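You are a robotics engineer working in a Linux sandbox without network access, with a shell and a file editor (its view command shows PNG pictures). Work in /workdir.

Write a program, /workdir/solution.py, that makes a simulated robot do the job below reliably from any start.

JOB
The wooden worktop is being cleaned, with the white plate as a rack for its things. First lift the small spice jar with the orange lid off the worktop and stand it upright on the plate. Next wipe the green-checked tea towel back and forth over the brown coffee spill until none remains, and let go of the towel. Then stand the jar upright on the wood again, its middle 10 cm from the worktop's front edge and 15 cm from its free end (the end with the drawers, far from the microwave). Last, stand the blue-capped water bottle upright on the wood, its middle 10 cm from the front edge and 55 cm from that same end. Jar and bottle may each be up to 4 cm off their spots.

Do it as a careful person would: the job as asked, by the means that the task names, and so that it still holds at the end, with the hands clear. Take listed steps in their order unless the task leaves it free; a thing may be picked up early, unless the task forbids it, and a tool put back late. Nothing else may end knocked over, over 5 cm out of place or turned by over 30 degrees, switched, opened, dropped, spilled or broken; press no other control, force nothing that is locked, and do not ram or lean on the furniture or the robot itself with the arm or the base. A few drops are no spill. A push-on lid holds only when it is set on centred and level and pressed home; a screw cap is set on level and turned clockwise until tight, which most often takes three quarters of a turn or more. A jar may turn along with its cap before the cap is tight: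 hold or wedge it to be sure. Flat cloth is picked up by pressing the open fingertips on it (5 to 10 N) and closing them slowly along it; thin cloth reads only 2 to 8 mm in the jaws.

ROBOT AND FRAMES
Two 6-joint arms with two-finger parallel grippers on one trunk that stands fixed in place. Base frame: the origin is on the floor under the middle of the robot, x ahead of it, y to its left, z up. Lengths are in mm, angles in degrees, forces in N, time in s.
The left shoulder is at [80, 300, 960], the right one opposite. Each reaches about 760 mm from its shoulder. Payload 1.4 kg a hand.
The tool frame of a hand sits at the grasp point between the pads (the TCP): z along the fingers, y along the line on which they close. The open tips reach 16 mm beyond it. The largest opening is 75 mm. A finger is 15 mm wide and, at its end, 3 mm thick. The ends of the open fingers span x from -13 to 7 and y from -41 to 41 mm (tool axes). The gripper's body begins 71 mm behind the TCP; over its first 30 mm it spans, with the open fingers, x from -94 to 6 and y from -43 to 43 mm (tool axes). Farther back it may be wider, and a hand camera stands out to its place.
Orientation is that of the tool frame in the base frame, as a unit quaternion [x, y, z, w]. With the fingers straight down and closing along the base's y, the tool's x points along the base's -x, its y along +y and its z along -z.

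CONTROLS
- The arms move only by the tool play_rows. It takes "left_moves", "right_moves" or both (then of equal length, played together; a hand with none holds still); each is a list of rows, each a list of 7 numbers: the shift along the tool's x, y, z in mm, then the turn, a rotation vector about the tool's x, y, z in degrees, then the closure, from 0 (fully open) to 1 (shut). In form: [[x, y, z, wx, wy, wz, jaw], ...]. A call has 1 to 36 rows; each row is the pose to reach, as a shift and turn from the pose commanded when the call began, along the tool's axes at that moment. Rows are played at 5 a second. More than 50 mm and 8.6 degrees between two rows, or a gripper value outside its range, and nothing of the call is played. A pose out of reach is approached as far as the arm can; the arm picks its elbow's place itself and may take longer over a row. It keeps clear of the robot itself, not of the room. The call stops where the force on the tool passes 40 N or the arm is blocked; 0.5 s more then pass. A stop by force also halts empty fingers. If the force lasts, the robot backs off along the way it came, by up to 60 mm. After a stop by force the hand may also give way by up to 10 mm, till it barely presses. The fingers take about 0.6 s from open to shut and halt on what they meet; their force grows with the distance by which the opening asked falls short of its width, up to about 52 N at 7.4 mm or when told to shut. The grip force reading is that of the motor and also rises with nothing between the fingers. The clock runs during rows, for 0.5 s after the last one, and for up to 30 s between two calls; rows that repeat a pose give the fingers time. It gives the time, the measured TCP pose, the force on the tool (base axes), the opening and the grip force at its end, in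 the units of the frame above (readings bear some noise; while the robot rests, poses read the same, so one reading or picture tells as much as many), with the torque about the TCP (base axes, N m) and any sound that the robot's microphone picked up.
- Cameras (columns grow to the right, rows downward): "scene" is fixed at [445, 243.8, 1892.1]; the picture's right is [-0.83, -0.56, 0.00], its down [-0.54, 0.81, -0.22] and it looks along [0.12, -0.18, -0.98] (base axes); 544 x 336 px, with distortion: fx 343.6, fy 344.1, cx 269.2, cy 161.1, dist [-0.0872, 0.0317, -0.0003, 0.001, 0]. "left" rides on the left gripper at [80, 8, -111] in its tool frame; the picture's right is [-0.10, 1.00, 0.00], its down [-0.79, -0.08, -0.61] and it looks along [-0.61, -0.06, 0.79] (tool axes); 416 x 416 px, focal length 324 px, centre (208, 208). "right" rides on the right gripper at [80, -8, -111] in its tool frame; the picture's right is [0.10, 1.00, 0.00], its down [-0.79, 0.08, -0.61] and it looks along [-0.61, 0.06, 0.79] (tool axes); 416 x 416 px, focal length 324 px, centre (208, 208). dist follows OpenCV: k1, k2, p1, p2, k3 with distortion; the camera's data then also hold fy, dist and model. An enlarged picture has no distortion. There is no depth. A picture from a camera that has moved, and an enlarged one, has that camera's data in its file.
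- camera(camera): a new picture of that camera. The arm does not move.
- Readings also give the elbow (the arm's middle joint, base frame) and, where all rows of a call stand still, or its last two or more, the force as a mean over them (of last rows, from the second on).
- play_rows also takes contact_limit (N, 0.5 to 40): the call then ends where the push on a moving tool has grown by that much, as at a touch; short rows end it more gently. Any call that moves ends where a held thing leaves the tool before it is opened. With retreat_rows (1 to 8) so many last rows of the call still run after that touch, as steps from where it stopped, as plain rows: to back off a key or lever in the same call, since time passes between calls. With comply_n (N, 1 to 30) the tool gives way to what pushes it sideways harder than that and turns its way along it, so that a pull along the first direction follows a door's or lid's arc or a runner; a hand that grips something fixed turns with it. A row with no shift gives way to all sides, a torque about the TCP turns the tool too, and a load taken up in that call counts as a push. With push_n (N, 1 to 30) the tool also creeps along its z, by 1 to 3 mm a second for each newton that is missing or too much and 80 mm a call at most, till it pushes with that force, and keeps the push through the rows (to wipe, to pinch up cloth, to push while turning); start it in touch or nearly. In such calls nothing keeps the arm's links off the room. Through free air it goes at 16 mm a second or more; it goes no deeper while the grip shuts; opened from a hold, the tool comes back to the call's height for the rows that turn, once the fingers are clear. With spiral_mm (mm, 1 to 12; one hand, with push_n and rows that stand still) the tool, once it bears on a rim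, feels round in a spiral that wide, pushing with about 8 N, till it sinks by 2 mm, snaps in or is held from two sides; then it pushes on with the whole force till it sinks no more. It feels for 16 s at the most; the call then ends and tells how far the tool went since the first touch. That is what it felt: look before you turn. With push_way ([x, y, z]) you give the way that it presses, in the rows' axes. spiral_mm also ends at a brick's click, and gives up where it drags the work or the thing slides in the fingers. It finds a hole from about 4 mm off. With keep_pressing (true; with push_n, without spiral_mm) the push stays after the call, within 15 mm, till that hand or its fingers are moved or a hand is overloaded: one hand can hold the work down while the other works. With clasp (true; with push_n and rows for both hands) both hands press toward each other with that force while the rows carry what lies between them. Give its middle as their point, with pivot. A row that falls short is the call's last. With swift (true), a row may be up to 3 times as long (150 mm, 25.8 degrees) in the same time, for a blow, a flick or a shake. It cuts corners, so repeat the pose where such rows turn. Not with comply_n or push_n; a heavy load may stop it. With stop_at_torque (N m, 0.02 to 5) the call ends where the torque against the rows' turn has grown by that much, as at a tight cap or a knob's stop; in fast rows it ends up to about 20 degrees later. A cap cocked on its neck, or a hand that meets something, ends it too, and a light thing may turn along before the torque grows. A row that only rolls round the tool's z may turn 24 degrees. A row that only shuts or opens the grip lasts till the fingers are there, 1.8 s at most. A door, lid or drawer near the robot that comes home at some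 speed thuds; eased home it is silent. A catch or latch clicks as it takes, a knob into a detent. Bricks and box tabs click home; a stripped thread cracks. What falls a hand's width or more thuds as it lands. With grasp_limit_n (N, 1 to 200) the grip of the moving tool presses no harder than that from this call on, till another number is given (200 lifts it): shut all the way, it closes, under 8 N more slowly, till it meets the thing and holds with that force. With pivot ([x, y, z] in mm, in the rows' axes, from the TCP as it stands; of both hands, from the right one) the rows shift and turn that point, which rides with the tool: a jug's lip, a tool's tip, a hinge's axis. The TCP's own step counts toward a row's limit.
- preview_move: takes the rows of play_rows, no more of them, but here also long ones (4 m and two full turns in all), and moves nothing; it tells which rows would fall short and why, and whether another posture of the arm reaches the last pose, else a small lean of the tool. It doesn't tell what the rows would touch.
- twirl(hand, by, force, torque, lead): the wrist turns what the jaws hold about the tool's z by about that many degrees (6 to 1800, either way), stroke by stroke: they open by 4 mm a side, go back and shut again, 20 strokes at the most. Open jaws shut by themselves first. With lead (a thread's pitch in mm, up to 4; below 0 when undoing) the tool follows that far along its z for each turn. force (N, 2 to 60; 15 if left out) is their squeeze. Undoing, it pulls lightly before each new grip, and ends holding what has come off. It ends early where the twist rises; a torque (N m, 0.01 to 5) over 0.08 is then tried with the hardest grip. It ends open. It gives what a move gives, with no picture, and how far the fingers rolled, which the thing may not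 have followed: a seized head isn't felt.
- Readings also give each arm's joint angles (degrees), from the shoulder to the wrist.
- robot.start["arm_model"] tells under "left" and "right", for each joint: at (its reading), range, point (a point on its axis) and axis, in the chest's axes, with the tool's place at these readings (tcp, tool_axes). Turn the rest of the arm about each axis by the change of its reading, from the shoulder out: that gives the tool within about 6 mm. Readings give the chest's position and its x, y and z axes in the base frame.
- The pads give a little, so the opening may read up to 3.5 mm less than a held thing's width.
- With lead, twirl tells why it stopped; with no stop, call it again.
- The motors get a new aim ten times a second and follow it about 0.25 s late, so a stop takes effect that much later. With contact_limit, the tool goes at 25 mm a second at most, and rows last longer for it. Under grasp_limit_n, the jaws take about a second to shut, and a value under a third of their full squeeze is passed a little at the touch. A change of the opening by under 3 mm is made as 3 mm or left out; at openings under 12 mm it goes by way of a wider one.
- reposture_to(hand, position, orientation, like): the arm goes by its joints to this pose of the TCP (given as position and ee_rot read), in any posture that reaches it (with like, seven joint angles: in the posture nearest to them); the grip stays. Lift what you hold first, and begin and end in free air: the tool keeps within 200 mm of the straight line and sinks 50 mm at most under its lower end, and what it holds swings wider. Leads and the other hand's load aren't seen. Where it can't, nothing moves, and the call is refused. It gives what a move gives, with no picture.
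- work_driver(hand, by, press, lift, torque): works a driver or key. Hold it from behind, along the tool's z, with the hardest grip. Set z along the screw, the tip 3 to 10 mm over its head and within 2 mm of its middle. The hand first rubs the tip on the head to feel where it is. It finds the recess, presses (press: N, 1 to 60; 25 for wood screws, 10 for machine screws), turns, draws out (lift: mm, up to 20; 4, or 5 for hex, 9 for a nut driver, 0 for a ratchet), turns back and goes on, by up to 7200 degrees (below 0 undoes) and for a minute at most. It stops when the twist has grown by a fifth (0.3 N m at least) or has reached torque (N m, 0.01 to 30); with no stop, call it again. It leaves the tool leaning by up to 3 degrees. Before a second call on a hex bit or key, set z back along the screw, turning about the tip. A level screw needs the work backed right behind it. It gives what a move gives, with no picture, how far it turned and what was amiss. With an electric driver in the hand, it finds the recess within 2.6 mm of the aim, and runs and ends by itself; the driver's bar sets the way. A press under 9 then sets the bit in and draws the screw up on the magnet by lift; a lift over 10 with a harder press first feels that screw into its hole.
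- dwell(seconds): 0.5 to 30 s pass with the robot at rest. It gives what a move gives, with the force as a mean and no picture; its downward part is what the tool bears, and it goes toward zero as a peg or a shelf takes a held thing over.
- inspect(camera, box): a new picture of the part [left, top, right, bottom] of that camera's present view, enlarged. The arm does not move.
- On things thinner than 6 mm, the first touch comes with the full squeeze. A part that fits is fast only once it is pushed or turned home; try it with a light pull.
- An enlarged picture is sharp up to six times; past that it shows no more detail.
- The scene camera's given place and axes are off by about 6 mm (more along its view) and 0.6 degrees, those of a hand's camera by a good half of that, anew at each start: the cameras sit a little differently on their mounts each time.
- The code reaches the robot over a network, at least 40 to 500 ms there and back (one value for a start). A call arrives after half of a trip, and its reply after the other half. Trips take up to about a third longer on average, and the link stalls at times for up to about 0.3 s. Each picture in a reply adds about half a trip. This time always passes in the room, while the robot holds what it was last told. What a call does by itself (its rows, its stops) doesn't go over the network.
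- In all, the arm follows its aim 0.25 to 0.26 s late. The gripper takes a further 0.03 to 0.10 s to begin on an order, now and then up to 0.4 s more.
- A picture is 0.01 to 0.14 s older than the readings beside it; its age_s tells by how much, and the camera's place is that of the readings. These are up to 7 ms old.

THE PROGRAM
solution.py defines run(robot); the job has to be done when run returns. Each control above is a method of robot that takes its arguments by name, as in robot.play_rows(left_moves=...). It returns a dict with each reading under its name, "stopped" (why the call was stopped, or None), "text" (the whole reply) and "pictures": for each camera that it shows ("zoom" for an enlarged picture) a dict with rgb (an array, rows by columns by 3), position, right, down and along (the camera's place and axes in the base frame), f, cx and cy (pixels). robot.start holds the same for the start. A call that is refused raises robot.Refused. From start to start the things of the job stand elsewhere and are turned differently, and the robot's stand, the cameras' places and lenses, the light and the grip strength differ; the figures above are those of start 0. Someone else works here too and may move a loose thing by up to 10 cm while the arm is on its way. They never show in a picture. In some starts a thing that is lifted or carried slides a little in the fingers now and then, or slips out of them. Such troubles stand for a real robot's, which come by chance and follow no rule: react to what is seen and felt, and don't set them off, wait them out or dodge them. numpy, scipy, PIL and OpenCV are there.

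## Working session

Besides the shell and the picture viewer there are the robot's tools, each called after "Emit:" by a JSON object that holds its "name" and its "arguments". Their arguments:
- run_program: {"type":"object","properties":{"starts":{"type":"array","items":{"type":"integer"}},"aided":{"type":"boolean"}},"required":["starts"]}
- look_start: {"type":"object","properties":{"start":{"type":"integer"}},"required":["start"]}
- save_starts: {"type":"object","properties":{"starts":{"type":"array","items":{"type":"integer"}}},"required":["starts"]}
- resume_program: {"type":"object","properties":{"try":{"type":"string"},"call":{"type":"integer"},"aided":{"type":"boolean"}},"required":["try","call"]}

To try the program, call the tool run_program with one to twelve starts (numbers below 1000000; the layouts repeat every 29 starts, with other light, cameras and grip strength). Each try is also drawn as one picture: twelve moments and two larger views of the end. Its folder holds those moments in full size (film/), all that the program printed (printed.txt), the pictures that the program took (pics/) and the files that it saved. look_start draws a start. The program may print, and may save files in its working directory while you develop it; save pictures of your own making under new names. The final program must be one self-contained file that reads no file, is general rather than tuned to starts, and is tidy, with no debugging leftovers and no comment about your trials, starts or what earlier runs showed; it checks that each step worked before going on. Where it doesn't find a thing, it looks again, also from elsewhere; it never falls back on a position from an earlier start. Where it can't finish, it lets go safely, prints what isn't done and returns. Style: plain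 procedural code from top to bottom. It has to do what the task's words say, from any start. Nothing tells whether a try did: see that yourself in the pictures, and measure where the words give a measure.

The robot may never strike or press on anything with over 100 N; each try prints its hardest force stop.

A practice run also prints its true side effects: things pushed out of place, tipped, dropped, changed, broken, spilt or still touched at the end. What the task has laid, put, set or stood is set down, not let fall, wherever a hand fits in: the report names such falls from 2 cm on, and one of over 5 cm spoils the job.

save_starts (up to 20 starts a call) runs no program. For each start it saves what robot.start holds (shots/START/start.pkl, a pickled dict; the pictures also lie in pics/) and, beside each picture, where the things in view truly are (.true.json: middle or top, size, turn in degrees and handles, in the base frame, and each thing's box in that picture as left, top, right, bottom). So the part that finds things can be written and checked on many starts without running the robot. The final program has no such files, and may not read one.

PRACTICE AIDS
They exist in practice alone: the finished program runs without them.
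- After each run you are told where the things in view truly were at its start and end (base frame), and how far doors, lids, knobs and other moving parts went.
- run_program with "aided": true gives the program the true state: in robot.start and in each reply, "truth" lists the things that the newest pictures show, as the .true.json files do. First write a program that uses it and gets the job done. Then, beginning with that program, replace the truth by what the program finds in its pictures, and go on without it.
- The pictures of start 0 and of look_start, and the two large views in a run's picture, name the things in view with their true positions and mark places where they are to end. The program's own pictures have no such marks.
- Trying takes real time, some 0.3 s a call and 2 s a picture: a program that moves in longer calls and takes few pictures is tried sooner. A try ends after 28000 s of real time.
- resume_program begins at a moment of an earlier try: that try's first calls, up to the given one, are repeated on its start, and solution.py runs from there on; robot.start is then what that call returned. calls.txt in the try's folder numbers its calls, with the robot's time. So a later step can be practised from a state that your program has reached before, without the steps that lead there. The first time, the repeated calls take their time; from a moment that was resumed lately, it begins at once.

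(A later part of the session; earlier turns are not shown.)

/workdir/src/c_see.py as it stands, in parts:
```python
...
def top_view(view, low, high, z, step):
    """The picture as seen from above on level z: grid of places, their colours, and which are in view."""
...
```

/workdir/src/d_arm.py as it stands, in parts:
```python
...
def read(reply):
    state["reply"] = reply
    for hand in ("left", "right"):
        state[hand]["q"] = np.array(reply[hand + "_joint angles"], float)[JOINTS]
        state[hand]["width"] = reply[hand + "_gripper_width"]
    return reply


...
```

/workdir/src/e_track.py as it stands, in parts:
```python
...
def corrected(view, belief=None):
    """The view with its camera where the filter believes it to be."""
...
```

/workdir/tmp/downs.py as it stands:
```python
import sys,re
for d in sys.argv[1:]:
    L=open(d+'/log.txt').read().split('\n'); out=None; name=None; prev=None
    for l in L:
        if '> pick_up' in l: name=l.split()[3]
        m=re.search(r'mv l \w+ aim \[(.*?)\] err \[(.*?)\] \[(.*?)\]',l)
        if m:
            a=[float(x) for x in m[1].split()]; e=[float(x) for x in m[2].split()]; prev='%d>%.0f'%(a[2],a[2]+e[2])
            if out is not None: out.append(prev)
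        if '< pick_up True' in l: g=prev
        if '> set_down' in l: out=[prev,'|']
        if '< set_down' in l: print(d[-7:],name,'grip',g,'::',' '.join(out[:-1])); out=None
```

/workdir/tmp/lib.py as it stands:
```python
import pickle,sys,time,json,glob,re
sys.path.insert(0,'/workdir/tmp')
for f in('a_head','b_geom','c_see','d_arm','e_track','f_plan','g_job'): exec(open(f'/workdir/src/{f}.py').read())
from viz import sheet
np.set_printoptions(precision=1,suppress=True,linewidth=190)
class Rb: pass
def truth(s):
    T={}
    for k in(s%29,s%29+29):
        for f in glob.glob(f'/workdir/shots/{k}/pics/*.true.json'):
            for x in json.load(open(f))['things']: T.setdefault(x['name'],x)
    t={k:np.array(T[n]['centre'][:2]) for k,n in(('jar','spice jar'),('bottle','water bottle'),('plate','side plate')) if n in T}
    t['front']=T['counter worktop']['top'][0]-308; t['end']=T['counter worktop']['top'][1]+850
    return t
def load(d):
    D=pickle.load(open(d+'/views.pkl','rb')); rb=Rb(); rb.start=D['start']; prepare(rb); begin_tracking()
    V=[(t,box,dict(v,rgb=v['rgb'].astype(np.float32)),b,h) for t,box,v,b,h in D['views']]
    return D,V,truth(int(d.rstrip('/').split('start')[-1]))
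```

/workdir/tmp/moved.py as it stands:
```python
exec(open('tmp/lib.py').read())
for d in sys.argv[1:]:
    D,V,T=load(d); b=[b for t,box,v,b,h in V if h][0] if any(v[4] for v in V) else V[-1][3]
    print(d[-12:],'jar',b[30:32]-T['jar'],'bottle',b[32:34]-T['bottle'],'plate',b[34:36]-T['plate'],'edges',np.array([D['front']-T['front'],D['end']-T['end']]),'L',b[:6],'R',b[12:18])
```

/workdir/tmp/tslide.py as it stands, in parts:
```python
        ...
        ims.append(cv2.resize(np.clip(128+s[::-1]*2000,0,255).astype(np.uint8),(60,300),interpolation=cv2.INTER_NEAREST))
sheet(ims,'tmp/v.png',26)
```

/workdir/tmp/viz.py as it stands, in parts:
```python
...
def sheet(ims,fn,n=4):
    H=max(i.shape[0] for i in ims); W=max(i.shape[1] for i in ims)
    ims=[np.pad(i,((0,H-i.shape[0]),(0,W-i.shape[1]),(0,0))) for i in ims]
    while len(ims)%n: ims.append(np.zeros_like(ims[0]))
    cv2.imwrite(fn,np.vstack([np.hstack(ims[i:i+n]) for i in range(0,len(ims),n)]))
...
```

Emit:
{"name": "run_program", "arguments": {"starts": [9,13,15,16,17,18,19,21,22,23,24,25]}}

```text
start 9: the program ran to its end; ended at 366 s after 224 calls; force stops 0; side effects: none; picture: runs/014_start9/film.png
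truly, at the start (base frame, mm): spice jar middle [645.0, 263.0, 960.0], turned 119.0 degrees; side plate middle [761.0, 110.0, 920.0], turned 0.0 degrees; tea towel middle [710.0, -284.0, 913.0], its own corners [[569.0, -386.0, 911.0], [575.0, -384.0, 913.0], [575.0, -384.0, 915.0], [571.0, -377.0, 917.0]], 26% lying open; counter worktop top [838.0, -370.0, 910.0], turned -90.0 degrees; water bottle middle [786.0, 90.0, 1023.0], turned 0.0 degrees; lid middle [645.0, 263.0, 1004.0], turned 119.0 degrees; top counter drawer middle [774.0, 128.0, 778.0], slid to 0.0 (shut 0.0, open 475.0); left counter cupboard door middle [577.0, -454.0, 510.0], turned to 0.0 degrees (shut 0.0, open 94.0)
truly, at the end (base frame, mm): spice jar middle [622.0, 332.0, 960.0], turned 114.0 degrees; side plate middle [761.0, 110.0, 920.0], turned 0.0 degrees; tea towel middle [705.0, -332.0, 919.0], its own corners [[670.0, -493.0, 911.0], [667.0, -486.0, 913.0], [664.0, -495.0, 914.0], [665.0, -489.0, 916.0]], 20% lying open; counter worktop top [838.0, -370.0, 910.0], turned -90.0 degrees; water bottle middle [619.0, -62.0, 1016.0], turned -17.0 degrees; lid middle [622.0, 332.0, 1004.0], turned 114.0 degrees; lid middle [619.0, -62.0, 1120.0], turned -17.0 degrees
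truly, parts that move: top counter drawer slides from 0 (shut) to 475 (open) mm: 0 at the start, 0 to 0 on the way, 0 at the end; left counter cupboard door turns from 0 (shut) to 94 (open) degrees: 0 at the start, 0 to 0 on the way, 0 at the end; microwave door turns from 0 (shut) to 100 (open) degrees: 0 at the start, 0 to 0 on the way, 0 at the end; second counter drawer slides from 0 (shut) to 475 (open) mm: 0 at the start, 0 to 0 on the way, 0 at the end
front/end [536.9 482.7] [636. 334.] [633.8 -63.2] [777.6 111.2]

start 13: the program ran to its end; ended at 296 s after 204 calls; force stops 0; side effects: none; picture: runs/014_start13/film.png
truly, at the start (base frame, mm): spice jar middle [555.0, 129.0, 960.0], turned 141.0 degrees; side plate middle [712.0, 60.0, 920.0], turned 0.0 degrees; tea towel middle [710.0, -334.0, 913.0], its own corners [[569.0, -436.0, 911.0], [575.0, -434.0, 913.0], [575.0, -434.0, 915.0], [571.0, -427.0, 917.0]], 26% lying open; counter worktop top [838.0, -420.0, 910.0], turned -90.0 degrees; water bottle middle [737.0, 40.0, 1023.0], turned 0.0 degrees; lid middle [555.0, 129.0, 1004.0], turned 141.0 degrees
truly, at the end (base frame, mm): spice jar middle [630.0, 278.0, 960.0], turned 158.0 degrees; side plate middle [712.0, 60.0, 920.0], turned 0.0 degrees; tea towel middle [712.0, -382.0, 918.0], its own corners [[683.0, -540.0, 911.0], [687.0, -534.0, 913.0], [686.0, -536.0, 915.0], [675.0, -532.0, 917.0]], 20% lying open; counter worktop top [838.0, -420.0, 910.0], turned -90.0 degrees; water bottle middle [630.0, -127.0, 1016.0], turned -16.0 degrees; lid middle [630.0, 278.0, 1004.0], turned 158.0 degrees; lid middle [630.0, -127.0, 1120.0], turned -16.0 degrees
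truly, parts that move: top counter drawer slides from 0 (shut) to 475 (open) mm: 0 at the start, 0 to 0 on the way, 0 at the end; microwave door turns from 0 (shut) to 100 (open) degrees: 0 at the start, 0 to 0 on the way, 0 at the end; left counter cupboard door turns from 0 (shut) to 94 (open) degrees: 0 at the start, 0 to 0 on the way, 0 at the end; second counter drawer slides from 0 (shut) to 475 (open) mm: 0 at the start, 0 to 0 on the way, 0 at the end
front/end [539.6 425.9] [641.2 277.5] [ 639.4 -128.9] [723.7  58.3]

start 15: the program ran to its end; ended at 281 s after 202 calls; force stops 0; side effects: none; picture: runs/014_start15/film.png
truly, at the start (base frame, mm): spice jar middle [561.0, 309.0, 960.0], turned -42.0 degrees; side plate middle [684.0, 160.0, 920.0], turned 0.0 degrees; tea towel middle [710.0, -234.0, 913.0], its own corners [[569.0, -336.0, 911.0], [575.0, -334.0, 913.0], [575.0, -334.0, 915.0], [571.0, -327.0, 917.0]], 26% lying open; counter worktop top [838.0, -320.0, 910.0], turned -90.0 degrees; water bottle middle [709.0, 140.0, 1023.0], turned 0.0 degrees; lid middle [561.0, 309.0, 1004.0], turned -42.0 degrees; top counter drawer middle [774.0, 178.0, 778.0], slid to 0.0 (shut 0.0, open 475.0); lid middle [709.0, 140.0, 1126.0], turned 0.0 degrees; left counter cupboard door middle [577.0, -404.0, 510.0], turned to 0.0 degrees (shut 0.0, open 94.0)
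truly, at the end (base frame, mm): spice jar middle [640.0, 377.0, 960.0], turned -35.0 degrees; side plate middle [684.0, 160.0, 920.0], turned 0.0 degrees; tea towel middle [718.0, -290.0, 917.0], its own corners [[648.0, -440.0, 911.0], [652.0, -435.0, 913.0], [648.0, -437.0, 915.0], [641.0, -432.0, 917.0]], 20% lying open; counter worktop top [838.0, -320.0, 910.0], turned -90.0 degrees; water bottle middle [633.0, -21.0, 1016.0], turned -16.0 degrees; lid middle [640.0, 377.0, 1004.0], turned -35.0 degrees; lid middle [633.0, -21.0, 1120.0], turned -16.0 degrees
truly, parts that move: top counter drawer slides from 0 (shut) to 475 (open) mm: 0 at the start, 0 to 0 on the way, 0 at the end; left counter cupboard door turns from 0 (shut) to 94 (open) degrees: 0 at the start, 0 to 0 on the way, 0 at the end; second counter drawer slides from 0 (shut) to 475 (open) mm: 0 at the start, 0 to 0 on the way, 0 at the end; microwave door turns from 0 (shut) to 100 (open) degrees: 0 at the start, 0 to 0 on the way, 0 at the end
slide 42.9 jar 35
front/end [528.3 537. ] [628.7 390.6] [628.3 -12.7] [678.3 173.4]

start 16: the program ran to its end; ended at 338 s after 217 calls; force stops 0; side effects: none; picture: runs/014_start16/film.png
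truly, at the start (base frame, mm): spice jar middle [607.0, 148.0, 960.0], turned -175.0 degrees; side plate middle [745.0, 60.0, 920.0], turned 0.0 degrees; tea towel middle [710.0, -334.0, 913.0], its own corners [[569.0, -436.0, 911.0], [575.0, -434.0, 913.0], [575.0, -434.0, 915.0], [571.0, -427.0, 917.0]], 26% lying open; counter worktop top [838.0, -420.0, 910.0], turned -90.0 degrees; water bottle middle [770.0, 40.0, 1023.0], turned 0.0 degrees; lid middle [607.0, 148.0, 1004.0], turned -175.0 degrees
truly, at the end (base frame, mm): spice jar middle [631.0, 281.0, 960.0], turned -162.0 degrees; side plate middle [745.0, 60.0, 920.0], turned 0.0 degrees; tea towel middle [722.0, -368.0, 918.0], its own corners [[712.0, -529.0, 911.0], [714.0, -523.0, 913.0], [713.0, -527.0, 914.0], [704.0, -526.0, 916.0]], 20% lying open; counter worktop top [838.0, -420.0, 910.0], turned -90.0 degrees; water bottle middle [630.0, -121.0, 1016.0], turned -16.0 degrees; lid middle [631.0, 281.0, 1004.0], turned -162.0 degrees; lid middle [630.0, -121.0, 1120.0], turned -16.0 degrees
truly, parts that move: top counter drawer slides from 0 (shut) to 475 (open) mm: 0 at the start, 0 to 0 on the way, 0 at the end; microwave door turns from 0 (shut) to 100 (open) degrees: 0 at the start, 0 to 0 on the way, 0 at the end; left counter cupboard door turns from 0 (shut) to 94 (open) degrees: 0 at the start, 0 to 0 on the way, 0 at the end; second counter drawer slides from 0 (shut) to 475 (open) mm: 0 at the start, 0 to 0 on the way, 0 at the end
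front/end [535.8 430.7] [635.6 281.4] [ 637.2 -121.9] [752.8  60.2]

start 17: the program ran to its end; ended at 301 s after 214 calls; force stops 0; side effects: none; picture: runs/014_start17/film.png
truly, at the start (base frame, mm): spice jar middle [553.0, 300.0, 960.0], turned 10.0 degrees; side plate middle [712.0, 160.0, 920.0], turned 0.0 degrees; tea towel middle [710.0, -234.0, 913.0], its own corners [[569.0, -336.0, 911.0], [575.0, -334.0, 913.0], [575.0, -334.0, 915.0], [571.0, -327.0, 917.0]], 26% lying open; counter worktop top [838.0, -320.0, 910.0], turned -90.0 degrees; water bottle middle [737.0, 140.0, 1023.0], turned 0.0 degrees; lid middle [553.0, 300.0, 1004.0], turned 10.0 degrees; top counter drawer middle [774.0, 178.0, 778.0], slid to 0.0 (shut 0.0, open 475.0); left counter cupboard door middle [577.0, -404.0, 510.0], turned to 0.0 degrees (shut 0.0, open 94.0); lid middle [737.0, 140.0, 1126.0], turned 0.0 degrees
truly, at the end (base frame, mm): spice jar middle [634.0, 377.0, 960.0], turned 32.0 degrees; side plate middle [712.0, 160.0, 920.0], turned 0.0 degrees; tea towel middle [698.0, -300.0, 920.0], its own corners [[659.0, -456.0, 912.0], [685.0, -442.0, 911.0], [681.0, -448.0, 913.0], [675.0, -444.0, 917.0]], 19% lying open; counter worktop top [838.0, -320.0, 910.0], turned -90.0 degrees; water bottle middle [629.0, -23.0, 1016.0], turned -16.0 degrees; lid middle [634.0, 377.0, 1004.0], turned 32.0 degrees; lid middle [629.0, -23.0, 1120.0], turned -16.0 degrees
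truly, parts that move: top counter drawer slides from 0 (shut) to 475 (open) mm: 0 at the start, 0 to 0 on the way, 0 at the end; left counter cupboard door turns from 0 (shut) to 94 (open) degrees: 0 at the start, 0 to 0 on the way, 0 at the end; second counter drawer slides from 0 (shut) to 475 (open) mm: 0 at the start, 0 to 0 on the way, 0 at the end; microwave door turns from 0 (shut) to 100 (open) degrees: 0 at the start, 0 to 0 on the way, 0 at the end
front/end [529.2 531.5] [630.1 387.1] [630.  -16.4] [713.6 170.8]

start 18: the program ran to its end; ended at 340 s after 207 calls; force stops 0; side effects: none; picture: runs/014_start18/film.png
truly, at the start (base frame, mm): spice jar middle [623.0, 214.0, 960.0], turned -54.0 degrees; side plate middle [656.0, 60.0, 920.0], turned 0.0 degrees; tea towel middle [660.0, -334.0, 913.0], its own corners [[519.0, -436.0, 911.0], [525.0, -434.0, 913.0], [525.0, -434.0, 915.0], [521.0, -427.0, 917.0]], 26% lying open; counter worktop top [788.0, -420.0, 910.0], turned -90.0 degrees; water bottle middle [681.0, 40.0, 1023.0], turned 0.0 degrees; lid middle [623.0, 214.0, 1004.0], turned -54.0 degrees; top counter drawer middle [724.0, 78.0, 778.0], slid to 0.0 (shut 0.0, open 475.0); left counter cupboard door middle [527.0, -504.0, 510.0], turned to 0.0 degrees (shut 0.0, open 94.0)
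truly, at the end (base frame, mm): spice jar middle [582.0, 281.0, 960.0], turned -47.0 degrees; side plate middle [656.0, 60.0, 920.0], turned 0.0 degrees; tea towel middle [667.0, -369.0, 918.0], its own corners [[675.0, -531.0, 911.0], [676.0, -524.0, 913.0], [673.0, -528.0, 915.0], [664.0, -528.0, 917.0]], 20% lying open; counter worktop top [788.0, -420.0, 910.0], turned -90.0 degrees; water bottle middle [573.0, -124.0, 1016.0], turned -20.0 degrees; lid middle [582.0, 281.0, 1004.0], turned -47.0 degrees; lid middle [573.0, -124.0, 1120.0], turned -20.0 degrees
truly, parts that move: top counter drawer slides from 0 (shut) to 475 (open) mm: 0 at the start, 0 to 0 on the way, 0 at the end; left counter cupboard door turns from 0 (shut) to 94 (open) degrees: 0 at the start, 0 to 0 on the way, 0 at the end; second counter drawer slides from 0 (shut) to 475 (open) mm: 0 at the start, 0 to 0 on the way, 0 at the end; microwave door turns from 0 (shut) to 100 (open) degrees: 0 at the start, 0 to 0 on the way, 0 at the end; microwave turntable turns from 0 (shut) to 90 (open) degrees: -0 at the start, -0 to -0 on the way, -0 at the end
slide 248.1 jar 5
front/end [493.7 431. ] [597.7 283. ] [ 588.3 -126.2] [673.9  59.5]

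start 19: the program ran to its end; ended at 292 s after 214 calls; force stops 0; side effects: none; picture: runs/014_start19/film.png
truly, at the start (base frame, mm): spice jar middle [582.0, 248.0, 960.0], turned -2.0 degrees; side plate middle [713.0, 110.0, 920.0], turned 0.0 degrees; tea towel middle [710.0, -284.0, 913.0], its own corners [[569.0, -386.0, 911.0], [575.0, -384.0, 913.0], [575.0, -384.0, 915.0], [571.0, -377.0, 917.0]], 26% lying open; counter worktop top [838.0, -370.0, 910.0], turned -90.0 degrees; water bottle middle [738.0, 90.0, 1023.0], turned 0.0 degrees; lid middle [582.0, 248.0, 1004.0], turned -2.0 degrees; top counter drawer middle [774.0, 128.0, 778.0], slid to 0.0 (shut 0.0, open 475.0); left counter cupboard door middle [577.0, -454.0, 510.0], turned to 0.0 degrees (shut 0.0, open 94.0)
truly, at the end (base frame, mm): spice jar middle [634.0, 328.0, 960.0], turned 11.0 degrees; side plate middle [713.0, 110.0, 920.0], turned 0.0 degrees; tea towel middle [703.0, -340.0, 918.0], its own corners [[679.0, -500.0, 911.0], [683.0, -495.0, 913.0], [682.0, -498.0, 914.0], [673.0, -496.0, 917.0]], 19% lying open; counter worktop top [838.0, -370.0, 910.0], turned -90.0 degrees; water bottle middle [629.0, -72.0, 1016.0], turned -16.0 degrees; lid middle [634.0, 328.0, 1004.0], turned 11.0 degrees; lid middle [629.0, -72.0, 1120.0], turned -16.0 degrees
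truly, parts that move: top counter drawer slides from 0 (shut) to 475 (open) mm: 0 at the start, 0 to 0 on the way, 0 at the end; left counter cupboard door turns from 0 (shut) to 94 (open) degrees: 0 at the start, 0 to 0 on the way, 0 at the end; second counter drawer slides from 0 (shut) to 475 (open) mm: 0 at the start, 0 to 0 on the way, 0 at the end; microwave door turns from 0 (shut) to 100 (open) degrees: 0 at the start, 0 to 0 on the way, 0 at the end
front/end [528.9 482.8] [630.8 333.8] [628.  -67.7] [712.4 115.3]

start 21: the program ran to its end; ended at 316 s after 212 calls; force stops 0; side effects: none; picture: runs/014_start21/film.png
truly, at the start (base frame, mm): spice jar middle [688.0, 259.0, 960.0], turned -84.0 degrees; side plate middle [712.0, 110.0, 920.0], turned 0.0 degrees; tea towel middle [710.0, -284.0, 913.0], its own corners [[569.0, -386.0, 911.0], [575.0, -384.0, 913.0], [575.0, -384.0, 915.0], [571.0, -377.0, 917.0]], 26% lying open; counter worktop top [838.0, -370.0, 910.0], turned -90.0 degrees; water bottle middle [737.0, 90.0, 1023.0], turned 0.0 degrees; lid middle [688.0, 259.0, 1004.0], turned -84.0 degrees; top counter drawer middle [774.0, 128.0, 778.0], slid to 0.0 (shut 0.0, open 475.0); left counter cupboard door middle [577.0, -454.0, 510.0], turned to 0.0 degrees (shut 0.0, open 94.0)
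truly, at the end (base frame, mm): spice jar middle [631.0, 323.0, 960.0], turned -66.0 degrees; side plate middle [712.0, 110.0, 920.0], turned 0.0 degrees; tea towel middle [732.0, -330.0, 917.0], its own corners [[659.0, -469.0, 911.0], [665.0, -468.0, 913.0], [670.0, -479.0, 913.0], [662.0, -474.0, 916.0]], 20% lying open; counter worktop top [838.0, -370.0, 910.0], turned -90.0 degrees; water bottle middle [628.0, -72.0, 1016.0], turned -16.0 degrees; lid middle [631.0, 323.0, 1004.0], turned -66.0 degrees; lid middle [628.0, -72.0, 1120.0], turned -16.0 degrees
truly, parts that move: top counter drawer slides from 0 (shut) to 475 (open) mm: 0 at the start, 0 to 0 on the way, 0 at the end; left counter cupboard door turns from 0 (shut) to 94 (open) degrees: 0 at the start, 0 to 0 on the way, 0 at the end; second counter drawer slides from 0 (shut) to 475 (open) mm: 0 at the start, 0 to 0 on the way, 0 at the end; microwave door turns from 0 (shut) to 100 (open) degrees: 0 at the start, 0 to 0 on the way, 0 at the end
front/end [534.5 477. ] [633.1 321.4] [633.  -74.6] [718.1 106.5]

start 22: the program ran to its end; ended at 352 s after 212 calls; force stops 0; side effects: none; picture: runs/014_start22/film.png
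truly, at the start (base frame, mm): spice jar middle [550.0, 194.0, 960.0], turned 179.0 degrees; side plate middle [716.0, 110.0, 920.0], turned 0.0 degrees; tea towel middle [660.0, -284.0, 913.0], its own corners [[519.0, -386.0, 911.0], [525.0, -384.0, 913.0], [525.0, -384.0, 915.0], [521.0, -377.0, 917.0]], 26% lying open; counter worktop top [788.0, -370.0, 910.0], turned -90.0 degrees; water bottle middle [741.0, 90.0, 1023.0], turned 0.0 degrees; lid middle [550.0, 194.0, 1004.0], turned 179.0 degrees; top counter drawer middle [724.0, 128.0, 778.0], slid to 0.0 (shut 0.0, open 475.0); left counter cupboard door middle [527.0, -454.0, 510.0], turned to 0.0 degrees (shut 0.0, open 94.0); second counter drawer middle [724.0, 128.0, 634.0], slid to 0.0 (shut 0.0, open 475.0)
truly, at the end (base frame, mm): spice jar middle [576.0, 327.0, 960.0], turned -162.0 degrees; side plate middle [716.0, 110.0, 920.0], turned 0.0 degrees; tea towel middle [665.0, -331.0, 917.0], its own corners [[646.0, -488.0, 911.0], [649.0, -482.0, 913.0], [646.0, -486.0, 914.0], [640.0, -486.0, 917.0]], 20% lying open; counter worktop top [788.0, -370.0, 910.0], turned -90.0 degrees; water bottle middle [585.0, -76.0, 1016.0], turned -17.0 degrees; lid middle [576.0, 327.0, 1004.0], turned -162.0 degrees; lid middle [585.0, -76.0, 1120.0], turned -17.0 degrees
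truly, parts that move: top counter drawer slides from 0 (shut) to 475 (open) mm: 0 at the start, 0 to 0 on the way, 0 at the end; left counter cupboard door turns from 0 (shut) to 94 (open) degrees: 0 at the start, 0 to 0 on the way, 0 at the end; second counter drawer slides from 0 (shut) to 475 (open) mm: 0 at the start, 0 to 0 on the way, 0 at the end; microwave door turns from 0 (shut) to 100 (open) degrees: 0 at the start, 0 to 0 on the way, 0 at the end
slide 242.3 jar 22
front/end [478.4 483.1] [572.4 329.8] [583.7 -74.7] [715.  113.1]

start 23: the program ran to its end; ended at 367 s after 216 calls; force stops 0; side effects: none; picture: runs/014_start23/film.png
truly, at the start (base frame, mm): spice jar middle [646.0, 204.0, 960.0], turned -3.0 degrees; side plate middle [643.0, 60.0, 920.0], turned 0.0 degrees; tea towel middle [660.0, -334.0, 913.0], its own corners [[519.0, -436.0, 911.0], [525.0, -434.0, 913.0], [525.0, -434.0, 915.0], [521.0, -427.0, 917.0]], 26% lying open; counter worktop top [788.0, -420.0, 910.0], turned -90.0 degrees; water bottle middle [668.0, 40.0, 1023.0], turned 0.0 degrees; lid middle [646.0, 204.0, 1004.0], turned -3.0 degrees; top counter drawer middle [724.0, 78.0, 778.0], slid to 0.0 (shut 0.0, open 475.0); lid middle [668.0, 40.0, 1126.0], turned 0.0 degrees; left counter cupboard door middle [527.0, -504.0, 510.0], turned to 0.0 degrees (shut 0.0, open 94.0)
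truly, at the end (base frame, mm): spice jar middle [583.0, 278.0, 960.0], turned 9.0 degrees; side plate middle [643.0, 60.0, 920.0], turned 0.0 degrees; tea towel middle [656.0, -378.0, 918.0], its own corners [[653.0, -539.0, 911.0], [655.0, -532.0, 913.0], [652.0, -534.0, 915.0], [646.0, -537.0, 917.0]], 19% lying open; counter worktop top [788.0, -420.0, 910.0], turned -90.0 degrees; water bottle middle [580.0, -127.0, 1016.0], turned -23.0 degrees; lid middle [583.0, 278.0, 1004.0], turned 9.0 degrees; lid middle [580.0, -127.0, 1120.0], turned -23.0 degrees
truly, parts that move: top counter drawer slides from 0 (shut) to 475 (open) mm: 0 at the start, 0 to 0 on the way, 0 at the end; left counter cupboard door turns from 0 (shut) to 94 (open) degrees: 0 at the start, 0 to 0 on the way, 0 at the end; second counter drawer slides from 0 (shut) to 475 (open) mm: 0 at the start, 0 to 0 on the way, 0 at the end; microwave door turns from 0 (shut) to 100 (open) degrees: 0 at the start, 0 to 0 on the way, 0 at the end
slide 58.4 jar 24
slide 69.3 jar 30
slide 71.6 jar 24
slide 330.5 bottle 5
front/end [479.8 432. ] [581.2 283.3] [ 583.2 -122.9] [644.9  65.8]

start 24: the program ran to its end; ended at 368 s after 204 calls; force stops 0; side effects: none; picture: runs/014_start24/film.png
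truly, at the start (base frame, mm): spice jar middle [573.0, 268.0, 960.0], turned 134.0 degrees; side plate middle [555.0, 110.0, 920.0], turned 0.0 degrees; tea towel middle [660.0, -284.0, 913.0], its own corners [[519.0, -386.0, 911.0], [525.0, -384.0, 913.0], [525.0, -384.0, 915.0], [521.0, -377.0, 917.0]], 26% lying open; counter worktop top [788.0, -370.0, 910.0], turned -90.0 degrees; water bottle middle [580.0, 90.0, 1023.0], turned 0.0 degrees; lid middle [573.0, 268.0, 1004.0], turned 134.0 degrees; lid middle [580.0, 90.0, 1126.0], turned 0.0 degrees; top counter drawer middle [724.0, 128.0, 778.0], slid to 0.0 (shut 0.0, open 475.0); left counter cupboard door middle [527.0, -454.0, 510.0], turned to 0.0 degrees (shut 0.0, open 94.0); second counter drawer middle [724.0, 128.0, 634.0], slid to 0.0 (shut 0.0, open 475.0)
truly, at the end (base frame, mm): spice jar middle [586.0, 326.0, 960.0], turned 139.0 degrees; side plate middle [555.0, 110.0, 920.0], turned 0.0 degrees; tea towel middle [662.0, -328.0, 918.0], its own corners [[649.0, -484.0, 911.0], [651.0, -479.0, 913.0], [646.0, -484.0, 914.0], [639.0, -483.0, 916.0]], 19% lying open; counter worktop top [788.0, -370.0, 910.0], turned -90.0 degrees; water bottle middle [581.0, -74.0, 1016.0], turned -15.0 degrees; lid middle [586.0, 326.0, 1004.0], turned 139.0 degrees; lid middle [581.0, -74.0, 1120.0], turned -15.0 degrees
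truly, parts that move: top counter drawer slides from 0 (shut) to 475 (open) mm: 0 at the start, 0 to 0 on the way, 0 at the end; left counter cupboard door turns from 0 (shut) to 94 (open) degrees: 0 at the start, 0 to 0 on the way, 0 at the end; second counter drawer slides from 0 (shut) to 475 (open) mm: 0 at the start, 0 to 0 on the way, 0 at the end; microwave door turns from 0 (shut) to 100 (open) degrees: 0 at the start, 0 to 0 on the way, 0 at the end
front/end [476.1 487.4] [577.6 334.9] [577.2 -66.8] [550.1 118.4]

start 25: the program ran to its end; ended at 316 s after 215 calls; force stops 0; side effects: none; picture: runs/014_start25/film.png
truly, at the start (base frame, mm): spice jar middle [598.0, 300.0, 960.0], turned 100.0 degrees; side plate middle [768.0, 160.0, 920.0], turned 0.0 degrees; tea towel middle [710.0, -234.0, 913.0], its own corners [[569.0, -336.0, 911.0], [575.0, -334.0, 913.0], [575.0, -334.0, 915.0], [571.0, -327.0, 917.0]], 26% lying open; counter worktop top [838.0, -320.0, 910.0], turned -90.0 degrees; water bottle middle [793.0, 140.0, 1023.0], turned 0.0 degrees; lid middle [598.0, 300.0, 1004.0], turned 100.0 degrees; top counter drawer middle [774.0, 178.0, 778.0], slid to 0.0 (shut 0.0, open 475.0); left counter cupboard door middle [577.0, -404.0, 510.0], turned to 0.0 degrees (shut 0.0, open 94.0)
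truly, at the end (base frame, mm): spice jar middle [632.0, 378.0, 960.0], turned 109.0 degrees; side plate middle [768.0, 160.0, 920.0], turned 0.0 degrees; tea towel middle [716.0, -277.0, 918.0], its own corners [[660.0, -432.0, 911.0], [665.0, -428.0, 913.0], [664.0, -430.0, 915.0], [653.0, -423.0, 917.0]], 19% lying open; counter worktop top [838.0, -320.0, 910.0], turned -90.0 degrees; water bottle middle [633.0, -26.0, 1016.0], turned -17.0 degrees; lid middle [632.0, 378.0, 1004.0], turned 109.0 degrees; lid middle [633.0, -26.0, 1120.0], turned -17.0 degrees
truly, parts that move: top counter drawer slides from 0 (shut) to 475 (open) mm: 0 at the start, 0 to 0 on the way, 0 at the end; left counter cupboard door turns from 0 (shut) to 94 (open) degrees: 0 at the start, 0 to 0 on the way, 0 at the end; microwave door turns from 0 (shut) to 100 (open) degrees: 0 at the start, 0 to 0 on the way, 0 at the end; second counter drawer slides from 0 (shut) to 475 (open) mm: 0 at the start, 0 to 0 on the way, 0 at the end
front/end [529.7 530.4] [630.7 381.3] [633.2 -24.9] [769.3 163.3]
```

```bash
cd /workdir && python3 tmp/moved.py runs/014_start* | cut -c1-110; cat > tmp/wipes.py <<'EOF'
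exec(open('tmp/lib.py').read())
ims=[]
for d in sys.argv[1:]:
    D,V,T=load(d); row=[]
    for t,box,v,b,held in V:
        if not box: continue
        w=corrected(v,b)
        pl,c,seen=top_view(w,(T['front']+10,T['end']-700),(T['front']+200,T['end']-490),910,1.0)
        im=c[::-1,::-1,::-1].astype(np.uint8).copy(); cv2.putText(im,'%s %s %d'%(d.split('start')[-1],v['camera'],t),(2,12),0,.45,(255,0,0),1); row.append(im)
    row=row[-2:]; ims+=row+[np.zeros((190,210,3),np.uint8)]*(2-len(row))
sheet(ims,'tmp/v.png',8)
EOF
python3 tmp/wipes.py runs/013_start* runs/014_start*; python3 tmp/downs.py runs/014_start{15,22,23,9,13}; grep -h "< pinch_point" runs/014_start*/log.txt | cut -c1-60 | paste - - - -
```

```text
/014_start13 jar [ 8.5 -1.1] bottle [ 9.  -0.8] plate [11.  -2.2] edges [ 9.6 -4.1] L [ 0.4 -0.2  0.1 -1.5  0.
/014_start15 jar [-8.2  7.4] bottle [-6.9  8.1] plate [-4.1  8.4] edges [-1.7  7. ] L [-1.5  0.1  0.9  3.  -1.
/014_start16 jar [4.5 2.1] bottle [5.6 1.3] plate [7.1 1. ] edges [5.8 0.7] L [ 0.4 -0.2  0.2 -1.   2.2  1.6] 
/014_start17 jar [-3.4  4.2] bottle [-2.4  6.3] plate [0.7 5.2] edges [-0.8  1.5] L [-1.3  0.   0.3  1.6 -1.8 
/014_start18 jar [15.7  0.9] bottle [15.8 -0. ] plate [17.9 -0.2] edges [13.7  1. ] L [-0.6 -0.   0.2 -2.8 -0.
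/014_start19 jar [-3.2  4.7] bottle [-4.4  4.2] plate [-1.1  4. ] edges [-1.1  2.8] L [-0.1 -0.   0.4  1.7  1.
/014_start21 jar [ 3.7 -0.7] bottle [ 3.3 -0.9] plate [ 6.4 -2.3] edges [ 4.5 -3. ] L [ 0.2  0.   0.1 -0.4  0.
/014_start22 jar [-1.2  3.5] bottle [-3.4  2.4] plate [-0.4  3.4] edges [-1.6  3.1] L [-0.3 -0.3  1.   1.1  1.
/014_start23 jar [-1.7  4.1] bottle [0.1 4.4] plate [1.2 3.6] edges [-0.2  2. ] L [-1.5  0.2  0.1  1.7 -2.7 -1
/014_start24 jar [-6.4  9. ] bottle [-5.2  8.9] plate [-4.1  8.1] edges [-3.9  7.4] L [-0.6 -0.   0.4  2.5  1.
/014_start25 jar [-1.9  1.8] bottle [-2.4  1.9] plate [-0.1  1.9] edges [-0.3  0.4] L [-0.2 -0.2  0.5  0.8  0.
s/014_start9 jar [13.3  3. ] bottle [11.5  0.5] plate [14.1  2.5] edges [6.9 2.7] L [-0.6  0.1 -0.6 -1.9 -0.4 
start15 jar grip 968>970 :: 1045>1045 | 1033>1028 1023>1015 1018>1015 1014>1014 1014>1008
start15 jar grip 974>976 :: 1008>1008 | 996>995 984>984 976>975 971>971 966>970 969>969 969>965
start15 bottle grip 1036>1037 :: 1070>1073 | 1058>1065 1046>1056 1034>1044 1027>1038 1022>1034 1017>1034 1032>1030 1032>1028
start22 jar grip 968>971 :: 1009>1010 | 997>988 992>979 987>980 978>978 978>973
start22 jar grip 974>975 :: 1032>1028 | 1020>1018 1008>1009 998>999 993>993 988>992 991>992 991>988
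start22 bottle grip 1036>1037 :: 1072>1077 | 1060>1072 1048>1061 1036>1049 1026>1039 1021>1034 1016>1034 1033>1033 1033>1029
start23 jar grip 968>967 :: 1035>1035 | 1023>1021 1011>1010 1006>1006 1001>1007 1006>1006 1006>1002
start23 jar grip 974>975 :: 1007>1004 | 995>993 983>985 973>972 968>968 963>966 958>967 965>966 965>963
start23 bottle grip 1036>1038 :: 1076>1077 | 1064>1072 1052>1061 1040>1053 1030>1046 1025>1046 1044>1044 1044>1042
_start9 jar grip 974>974 :: 1011>991 | 1006>1007 994>988 989>985 984>983 979>983 982>982 982>985
_start9 jar grip 980>976 :: 1008>1004 | 996>1000 984>985 974>974 969>968 964>967 966>968 966>964
_start9 bottle grip 1046>1042 :: 1075>1078 | 1063>1078 1051>1066 1039>1052 1028>1042 1023>1037 1018>1035 1013>1034 1032>1033 1032>1028
start13 jar grip 968>969 :: 1007>1007 | 995>990 986>979 981>978 977>977 977>977
start13 jar grip 974>974 :: 1007>1003 | 995>995 983>986 971>973 966>967 961>967 966>967 966>962
start13 bottle grip 1040>1041 :: 1074>1080 | 1062>1063 1050>1056 1038>1044 1033>1041 1028>1040 1039>1037 1039>1032
  69.9 < pinch_point [ 629.6 -286. ]	  72.1 < pinch_point [ 629.6 -283. ]	  69.8 < pinch_point [ 615.3 -178. ]	  72.0 < pinch_point [ 627.3 -184. ]
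  75.0 < pinch_point [ 607.8 -292. ]	  77.2 < pinch_point [ 604.8 -292. ]	  68.7 < pinch_point [ 616.2 -178. ]	  70.8 < pinch_point [ 628.2 -172. ]
  83.2 < pinch_point [ 574.7 -289. ]	  86.0 < pinch_point [ 574.7 -289. ]	  66.2 < pinch_point [ 615.9 -232. ]	  68.3 < pinch_point [ 624.9 -226. ]
  72.3 < pinch_point [ 612.5 -241. ]	  74.5 < pinch_point [ 618.5 -316. ]	  76.2 < pinch_point [ 612.5 -244. ]	  77.9 < pinch_point [ 615.5 -241. ]
  84.2 < pinch_point [ 559.4 -235. ]	  86.8 < pinch_point [ 562.4 -232. ]	  94.2 < pinch_point [ 566.8 -283. ]	  96.8 < pinch_point [ 572.8 -280. ]
  94.9 < pinch_point [ 557.1 -235. ]	  97.7 < pinch_point [ 560.1 -232. ]	  76.0 < pinch_point [ 607.7 -187. ]	  78.4 < pinch_point [ 619.7 -211. ]
  92.8 < pinch_point [ 620.9 -238. ]	  95.4 < pinch_point [ 629.9 -235. ]		
```

View /workdir/tmp/v.png

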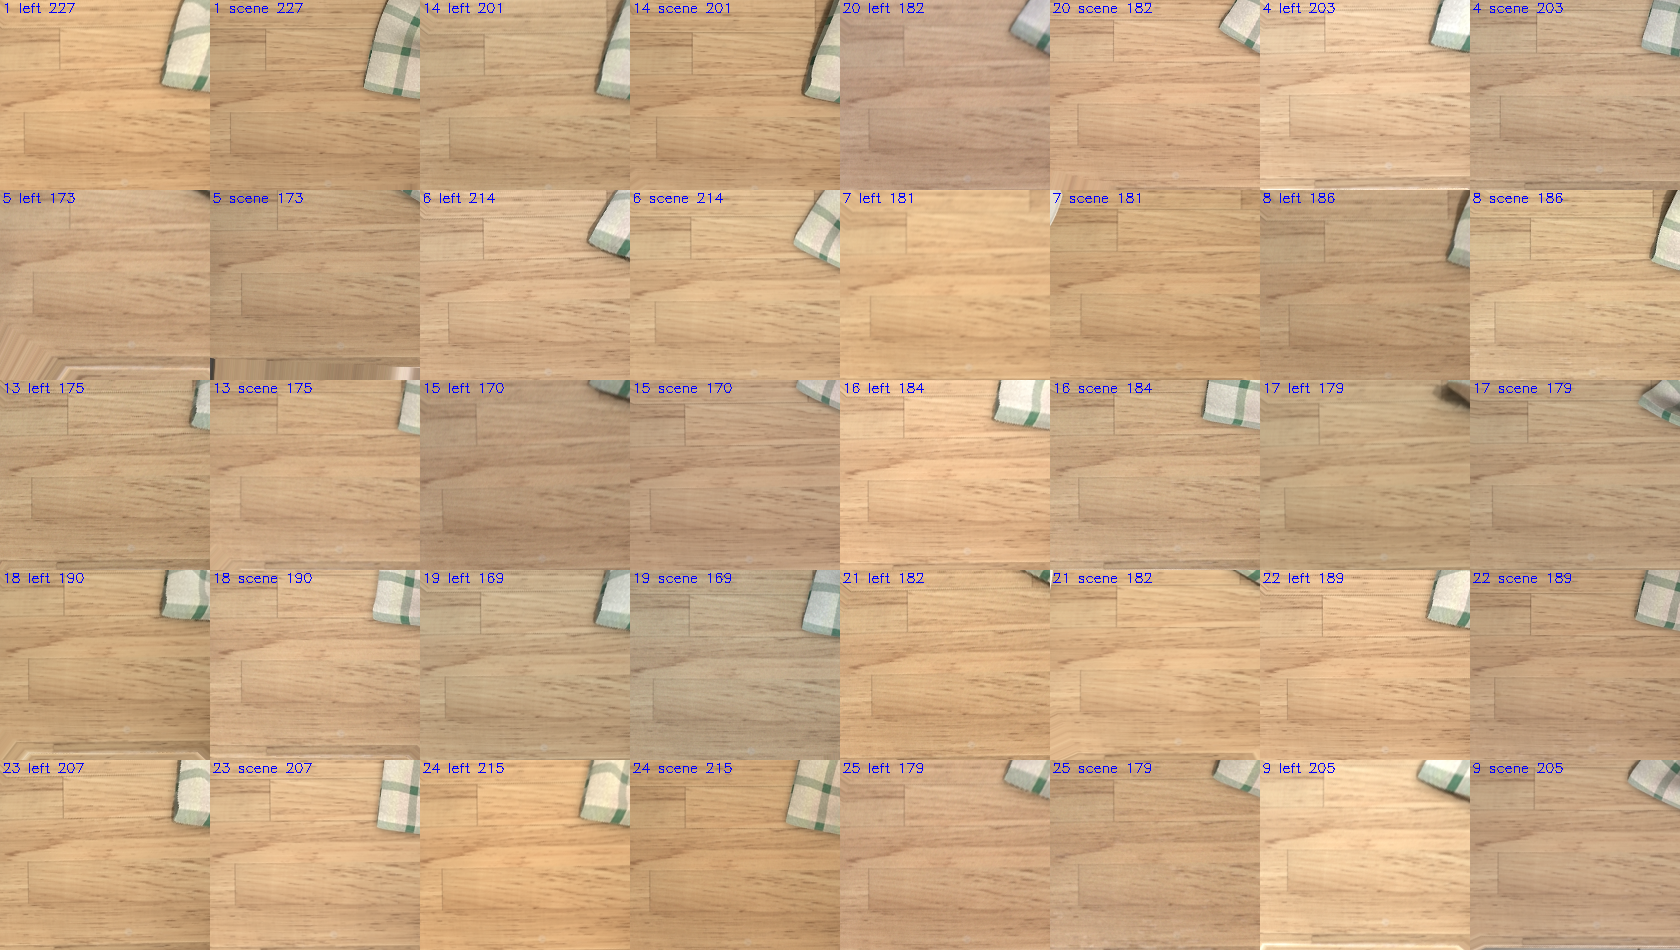

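```bash
cd /workdir && awk '/> pick_up jar/{f=1} f{print} /< set_down/{if(f) exit}' runs/014_start9/log.txt | cut -c1-150 | grep -v "look \|slide"; echo; awk '/< pick_up True/{f=1} f{print} /< set_down/{if(f) exit}' runs/014_start15/log.txt | cut -c1-150 | grep -v "look "; python3 - <<'EOF'
import sys
sys.argv=['','']
exec(open('tmp/lib.py').read())
ims=[]
for d,lo,hi in (('runs/014_start15',30,60),('runs/014_start23',45,75),('runs/014_start22',232,260)):
    D,V,T=load(d); row=[]
    for t,box,v,b,held in V:
        if lo<t<hi and v['camera']=='left' and (held or row==[] or True) and not box:
            im=v['rgb'][::-1,::-1,::-1].astype(np.uint8)[:,70:-70].copy(); im=cv2.resize(im,None,fx=.7,fy=.7,interpolation=cv2.INTER_AREA); cv2.putText(im,'%s %d'%(d.split('start')[-1],t),(2,12),0,.5,(0,255,255),1); row.append(im)
    row=row[-7:]; ims+=row+[0*row[0]]*(7-len(row))
sheet(ims,'tmp/v.png',7)
EOF
```

```text
  32.5 > pick_up jar {'hand': 'left', 'yaw': -3.3, 'pitch': 66, 'grip_height': 64, 'short': 0} 0
  34.9    mv l True aim [ 486.6  275.3 1025.4] err [-1.1  0.4 -4.4] [-0.2  0.6  0.1] F [-0.8, -1.3, 2.7] w 75.0 0.0  
  37.8    mv l True aim [ 551.   271.9 1005.9] err [ 0.3  1.8 -3.4] [0.  0.5 0. ] F [-4.6, -0.1, -0.5] w 75.0 0.1  
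  40.5    mv l True aim [601.4 269.  990.9] err [ 0.2  2.5 -0.5] [0.1 0.2 0. ] F [-1.9, 0.6, 0.6] w 75.0 0.2  
  41.7    mv l True aim [601.4 269.  990.9] err [-0.6 -0.1 -3.1] [-0.1 -0.   0.2] F [1.0, 1.1, 1.8] w 75.0 0.1  
  43.8    mv l True aim [601.8 269.3 990.9] err [-1.2 -0.1 -4.6] [0.2 0.1 0.1] F [-2.0, 0.8, -0.1] w 75.0 0.1  
  48.6    mv l True aim [601.8 269.3 990.9] err [-1.7 -1.1 -0.8] [ 0.1 -0.1 -0. ] F [5.6, -0.7, 0.1] w 75.0 0.1  
  51.6    mv l True aim [658.3 266.  974. ] err [-0.1 -1.4 -0. ] [ 0.2 -0.1  0. ] F [-5.3, 0.6, -0.8] w 75.0 0.1  
  51.6    mv l True aim [658.3 266.  974. ] err [-0.1 -1.4 -0. ] [ 0.2 -0.1  0. ] F [-5.3, 0.6, -0.8] w 75.0 0.1  
  54.1    mv l None aim [658.3 266.  974. ] err [ 0.4 -0.9 -0.3] [0.3 0.2 0.2] F [-0.2, 0.6, 0.6] w 42.6 30.5  
  54.1 < pick_up True
  54.1 > bring jar {'hand': 'left', 'yaw': -3.3, 'pitch': 66, 'grip_height': 64, 'short': 0} 
  54.1 > carry jar {'hand': 'left', 'yaw': -3.3, 'pitch': 66, 'grip_height': 64, 'short': 0} 
  57.3    mv l True aim [ 658.3  266.  1012.7] err [-0.4 -1.  -6.9] [0.4 1.1 0.1] F [-0.4, -0.6, -5.2] w 42.6 30.8  
  58.5    mv l True aim [ 658.3  266.  1012.7] err [-1.5  1.2  1.1] [-0.2 -0.   0.1] F [5.3, -0.8, -0.4] w 42.6 30.3  
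  62.2    mv l True aim [ 700.8  202.2 1012.7] err [-1.1 -1.5 -1.7] [-0.2  0.4 -0.2] F [-10.7, 1.6, -5.0] w 42.6 30.6  
  66.0    mv l True aim [ 740.6  138.7 1011.7] err [ 1.1 -5.5 -2.9] [-0.2 -0.2 -0.5] F [-3.7, 0.7, -0.8] w 42.6 30.2  
  70.5    mv l False aim [ 740.6  138.8 1011.7] err [ -1.2   3.7 -21. ] [0.7 2.3 0.3] F [8.0, -2.5, -0.6] w 42.6 31.0  
  70.5 < carry True
  70.5 < bring None
  70.5 > set_down
  72.2    mv l True aim [ 740.6  138.8 1006.6] err [2.  3.7 0.2] [ 0.3 -0.1  0.5] F [11.5, -3.2, 0.7] w 42.4 30.6  
  74.0    mv l True aim [740.6 138.8 994.6] err [ 1.4  3.5 -6.3] [0.4 0.7 0.4] F [7.8, -2.1, -0.9] w 42.4 30.6  
  75.6    mv l True aim [740.6 138.8 989.6] err [ 1.   3.5 -4.8] [0.3 0.5 0.5] F [9.4, -2.8, -0.4] w 42.4 30.4  
  77.1    mv l True aim [740.6 138.8 984.6] err [ 1.6  3.4 -1.8] [0.2 0.  0.5] F [9.3, -1.3, 0.2] w 42.4 30.3  
  78.7    mv l True aim [740.6 138.8 979.6] err [3.  3.2 3.6] [ 0.1 -0.8  0.5] F [8.8, -2.7, 0.8] w 42.4 30.5  
  80.3    mv l True aim [740.6 138.8 982.3] err [-1.2  5.3 -0.5] [0.4 0.6 0.5] F [-1.5, -0.3, -0.3] w 42.4 29.9  
  82.1    mv l None aim [740.6 138.8 982.3] err [-1.   5.8  2.9] [0.5 0.4 0.7] F [-2.2, -0.2, 0.3] w 75.0 0.1  
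  84.9    mv l True aim [ 643.8  183.3 1014.2] err [-0.2  3.4 -7.5] [0.2 1.2 0.2] F [5.8, -1.3, 0.2] w 75.0 0.0  
  84.9 < set_down None

  40.0 < pick_up True
  40.0 > bring jar {'hand': 'left', 'yaw': 1.7, 'pitch': 58, 'grip_height': 58, 'short': 0} 
  40.0 > carry jar {'hand': 'left', 'yaw': 1.7, 'pitch': 58, 'grip_height': 58, 'short': 0} 
  42.9    mv l True aim [ 552.8  316.4 1009.3] err [-0.8  1.2  0.7] [-0.  -0.1 -0.1] F [-1.3, -0.2, -3.7] w 38.1 34.6  
  42.9    mv l True aim [ 552.8  316.4 1009.3] err [-0.8  1.2  0.7] [-0.  -0.1 -0.1] F [-1.3, -0.2, -3.7] w 38.1 34.6  
  42.9    slide 35
  45.4    mv l True aim [ 552.8  316.4 1044.3] err [-0.2  2.1 -3.2] [-0.   0.4 -0. ] F [-0.4, -0.9, -3.5] w 38.1 34.4  
  46.4    mv l True aim [ 552.8  316.4 1044.3] err [-0.6 -1.3  2.7] [ 0.  -0.   0.2] F [2.3, 1.8, -2.1] w 38.1 34.3  
  46.4    slide 36
  49.3    mv l True aim [ 600.9  255.8 1044.8] err [-0.2 -2.4 -2.3] [-0.1  0.3  0. ] F [-5.0, 0.9, -3.9] w 38.1 34.5  
  49.3    slide 35
  52.2    mv l True aim [ 649.1  195.2 1045.3] err [-1.  -4.   0.7] [-0.   0.1 -0.4] F [-10.4, 2.2, -5.5] w 38.1 34.6  
  52.2    slide 35
  53.5    mv l True aim [ 649.1  195.3 1045.3] err [ 0.2  0.1 -0. ] [ 0.   0.1 -0. ] F [-1.5, 0.1, 0.3] w 38.1 34.5  
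  53.5 < carry True
  53.5 < bring None
  53.5 > set_down
  55.1    mv l True aim [ 649.1  195.3 1033.3] err [ 0.   0.2 -4.9] [ 0.1  0.8 -0. ] F [5.3, -1.3, 0.9] w 38.1 34.1  
  56.7    mv l True aim [ 649.1  195.3 1023.2] err [ 0.7  0.1 -8.5] [ 0.1  0.9 -0. ] F [5.4, -1.2, 0.6] w 38.1 35.1  
  58.1    mv l True aim [ 649.1  195.3 1018.2] err [ 2.8 -0.2 -2.9] [-0.  -0.2 -0. ] F [7.1, -2.3, 0.6] w 38.1 34.3  
  59.4    mv l True aim [ 649.1  195.3 1014.3] err [ 2.2 -0.1 -0.2] [-0.  -0.4 -0. ] F [6.0, -1.5, 4.7] w 38.1 34.2  
  60.8    mv l None aim [ 649.1  195.3 1014.3] err [-0.5  1.3 -6.4] [0.1 0.6 0.1] F [3.3, -1.0, 0.5] w 74.7 0.0  
  63.4    mv l True aim [ 550.6  235.7 1046.3] err [-2.2  1.6 -4.6] [0.1 0.8 0.3] F [4.9, -0.8, 2.2] w 74.7 0.1  
  63.4 < set_down None
```

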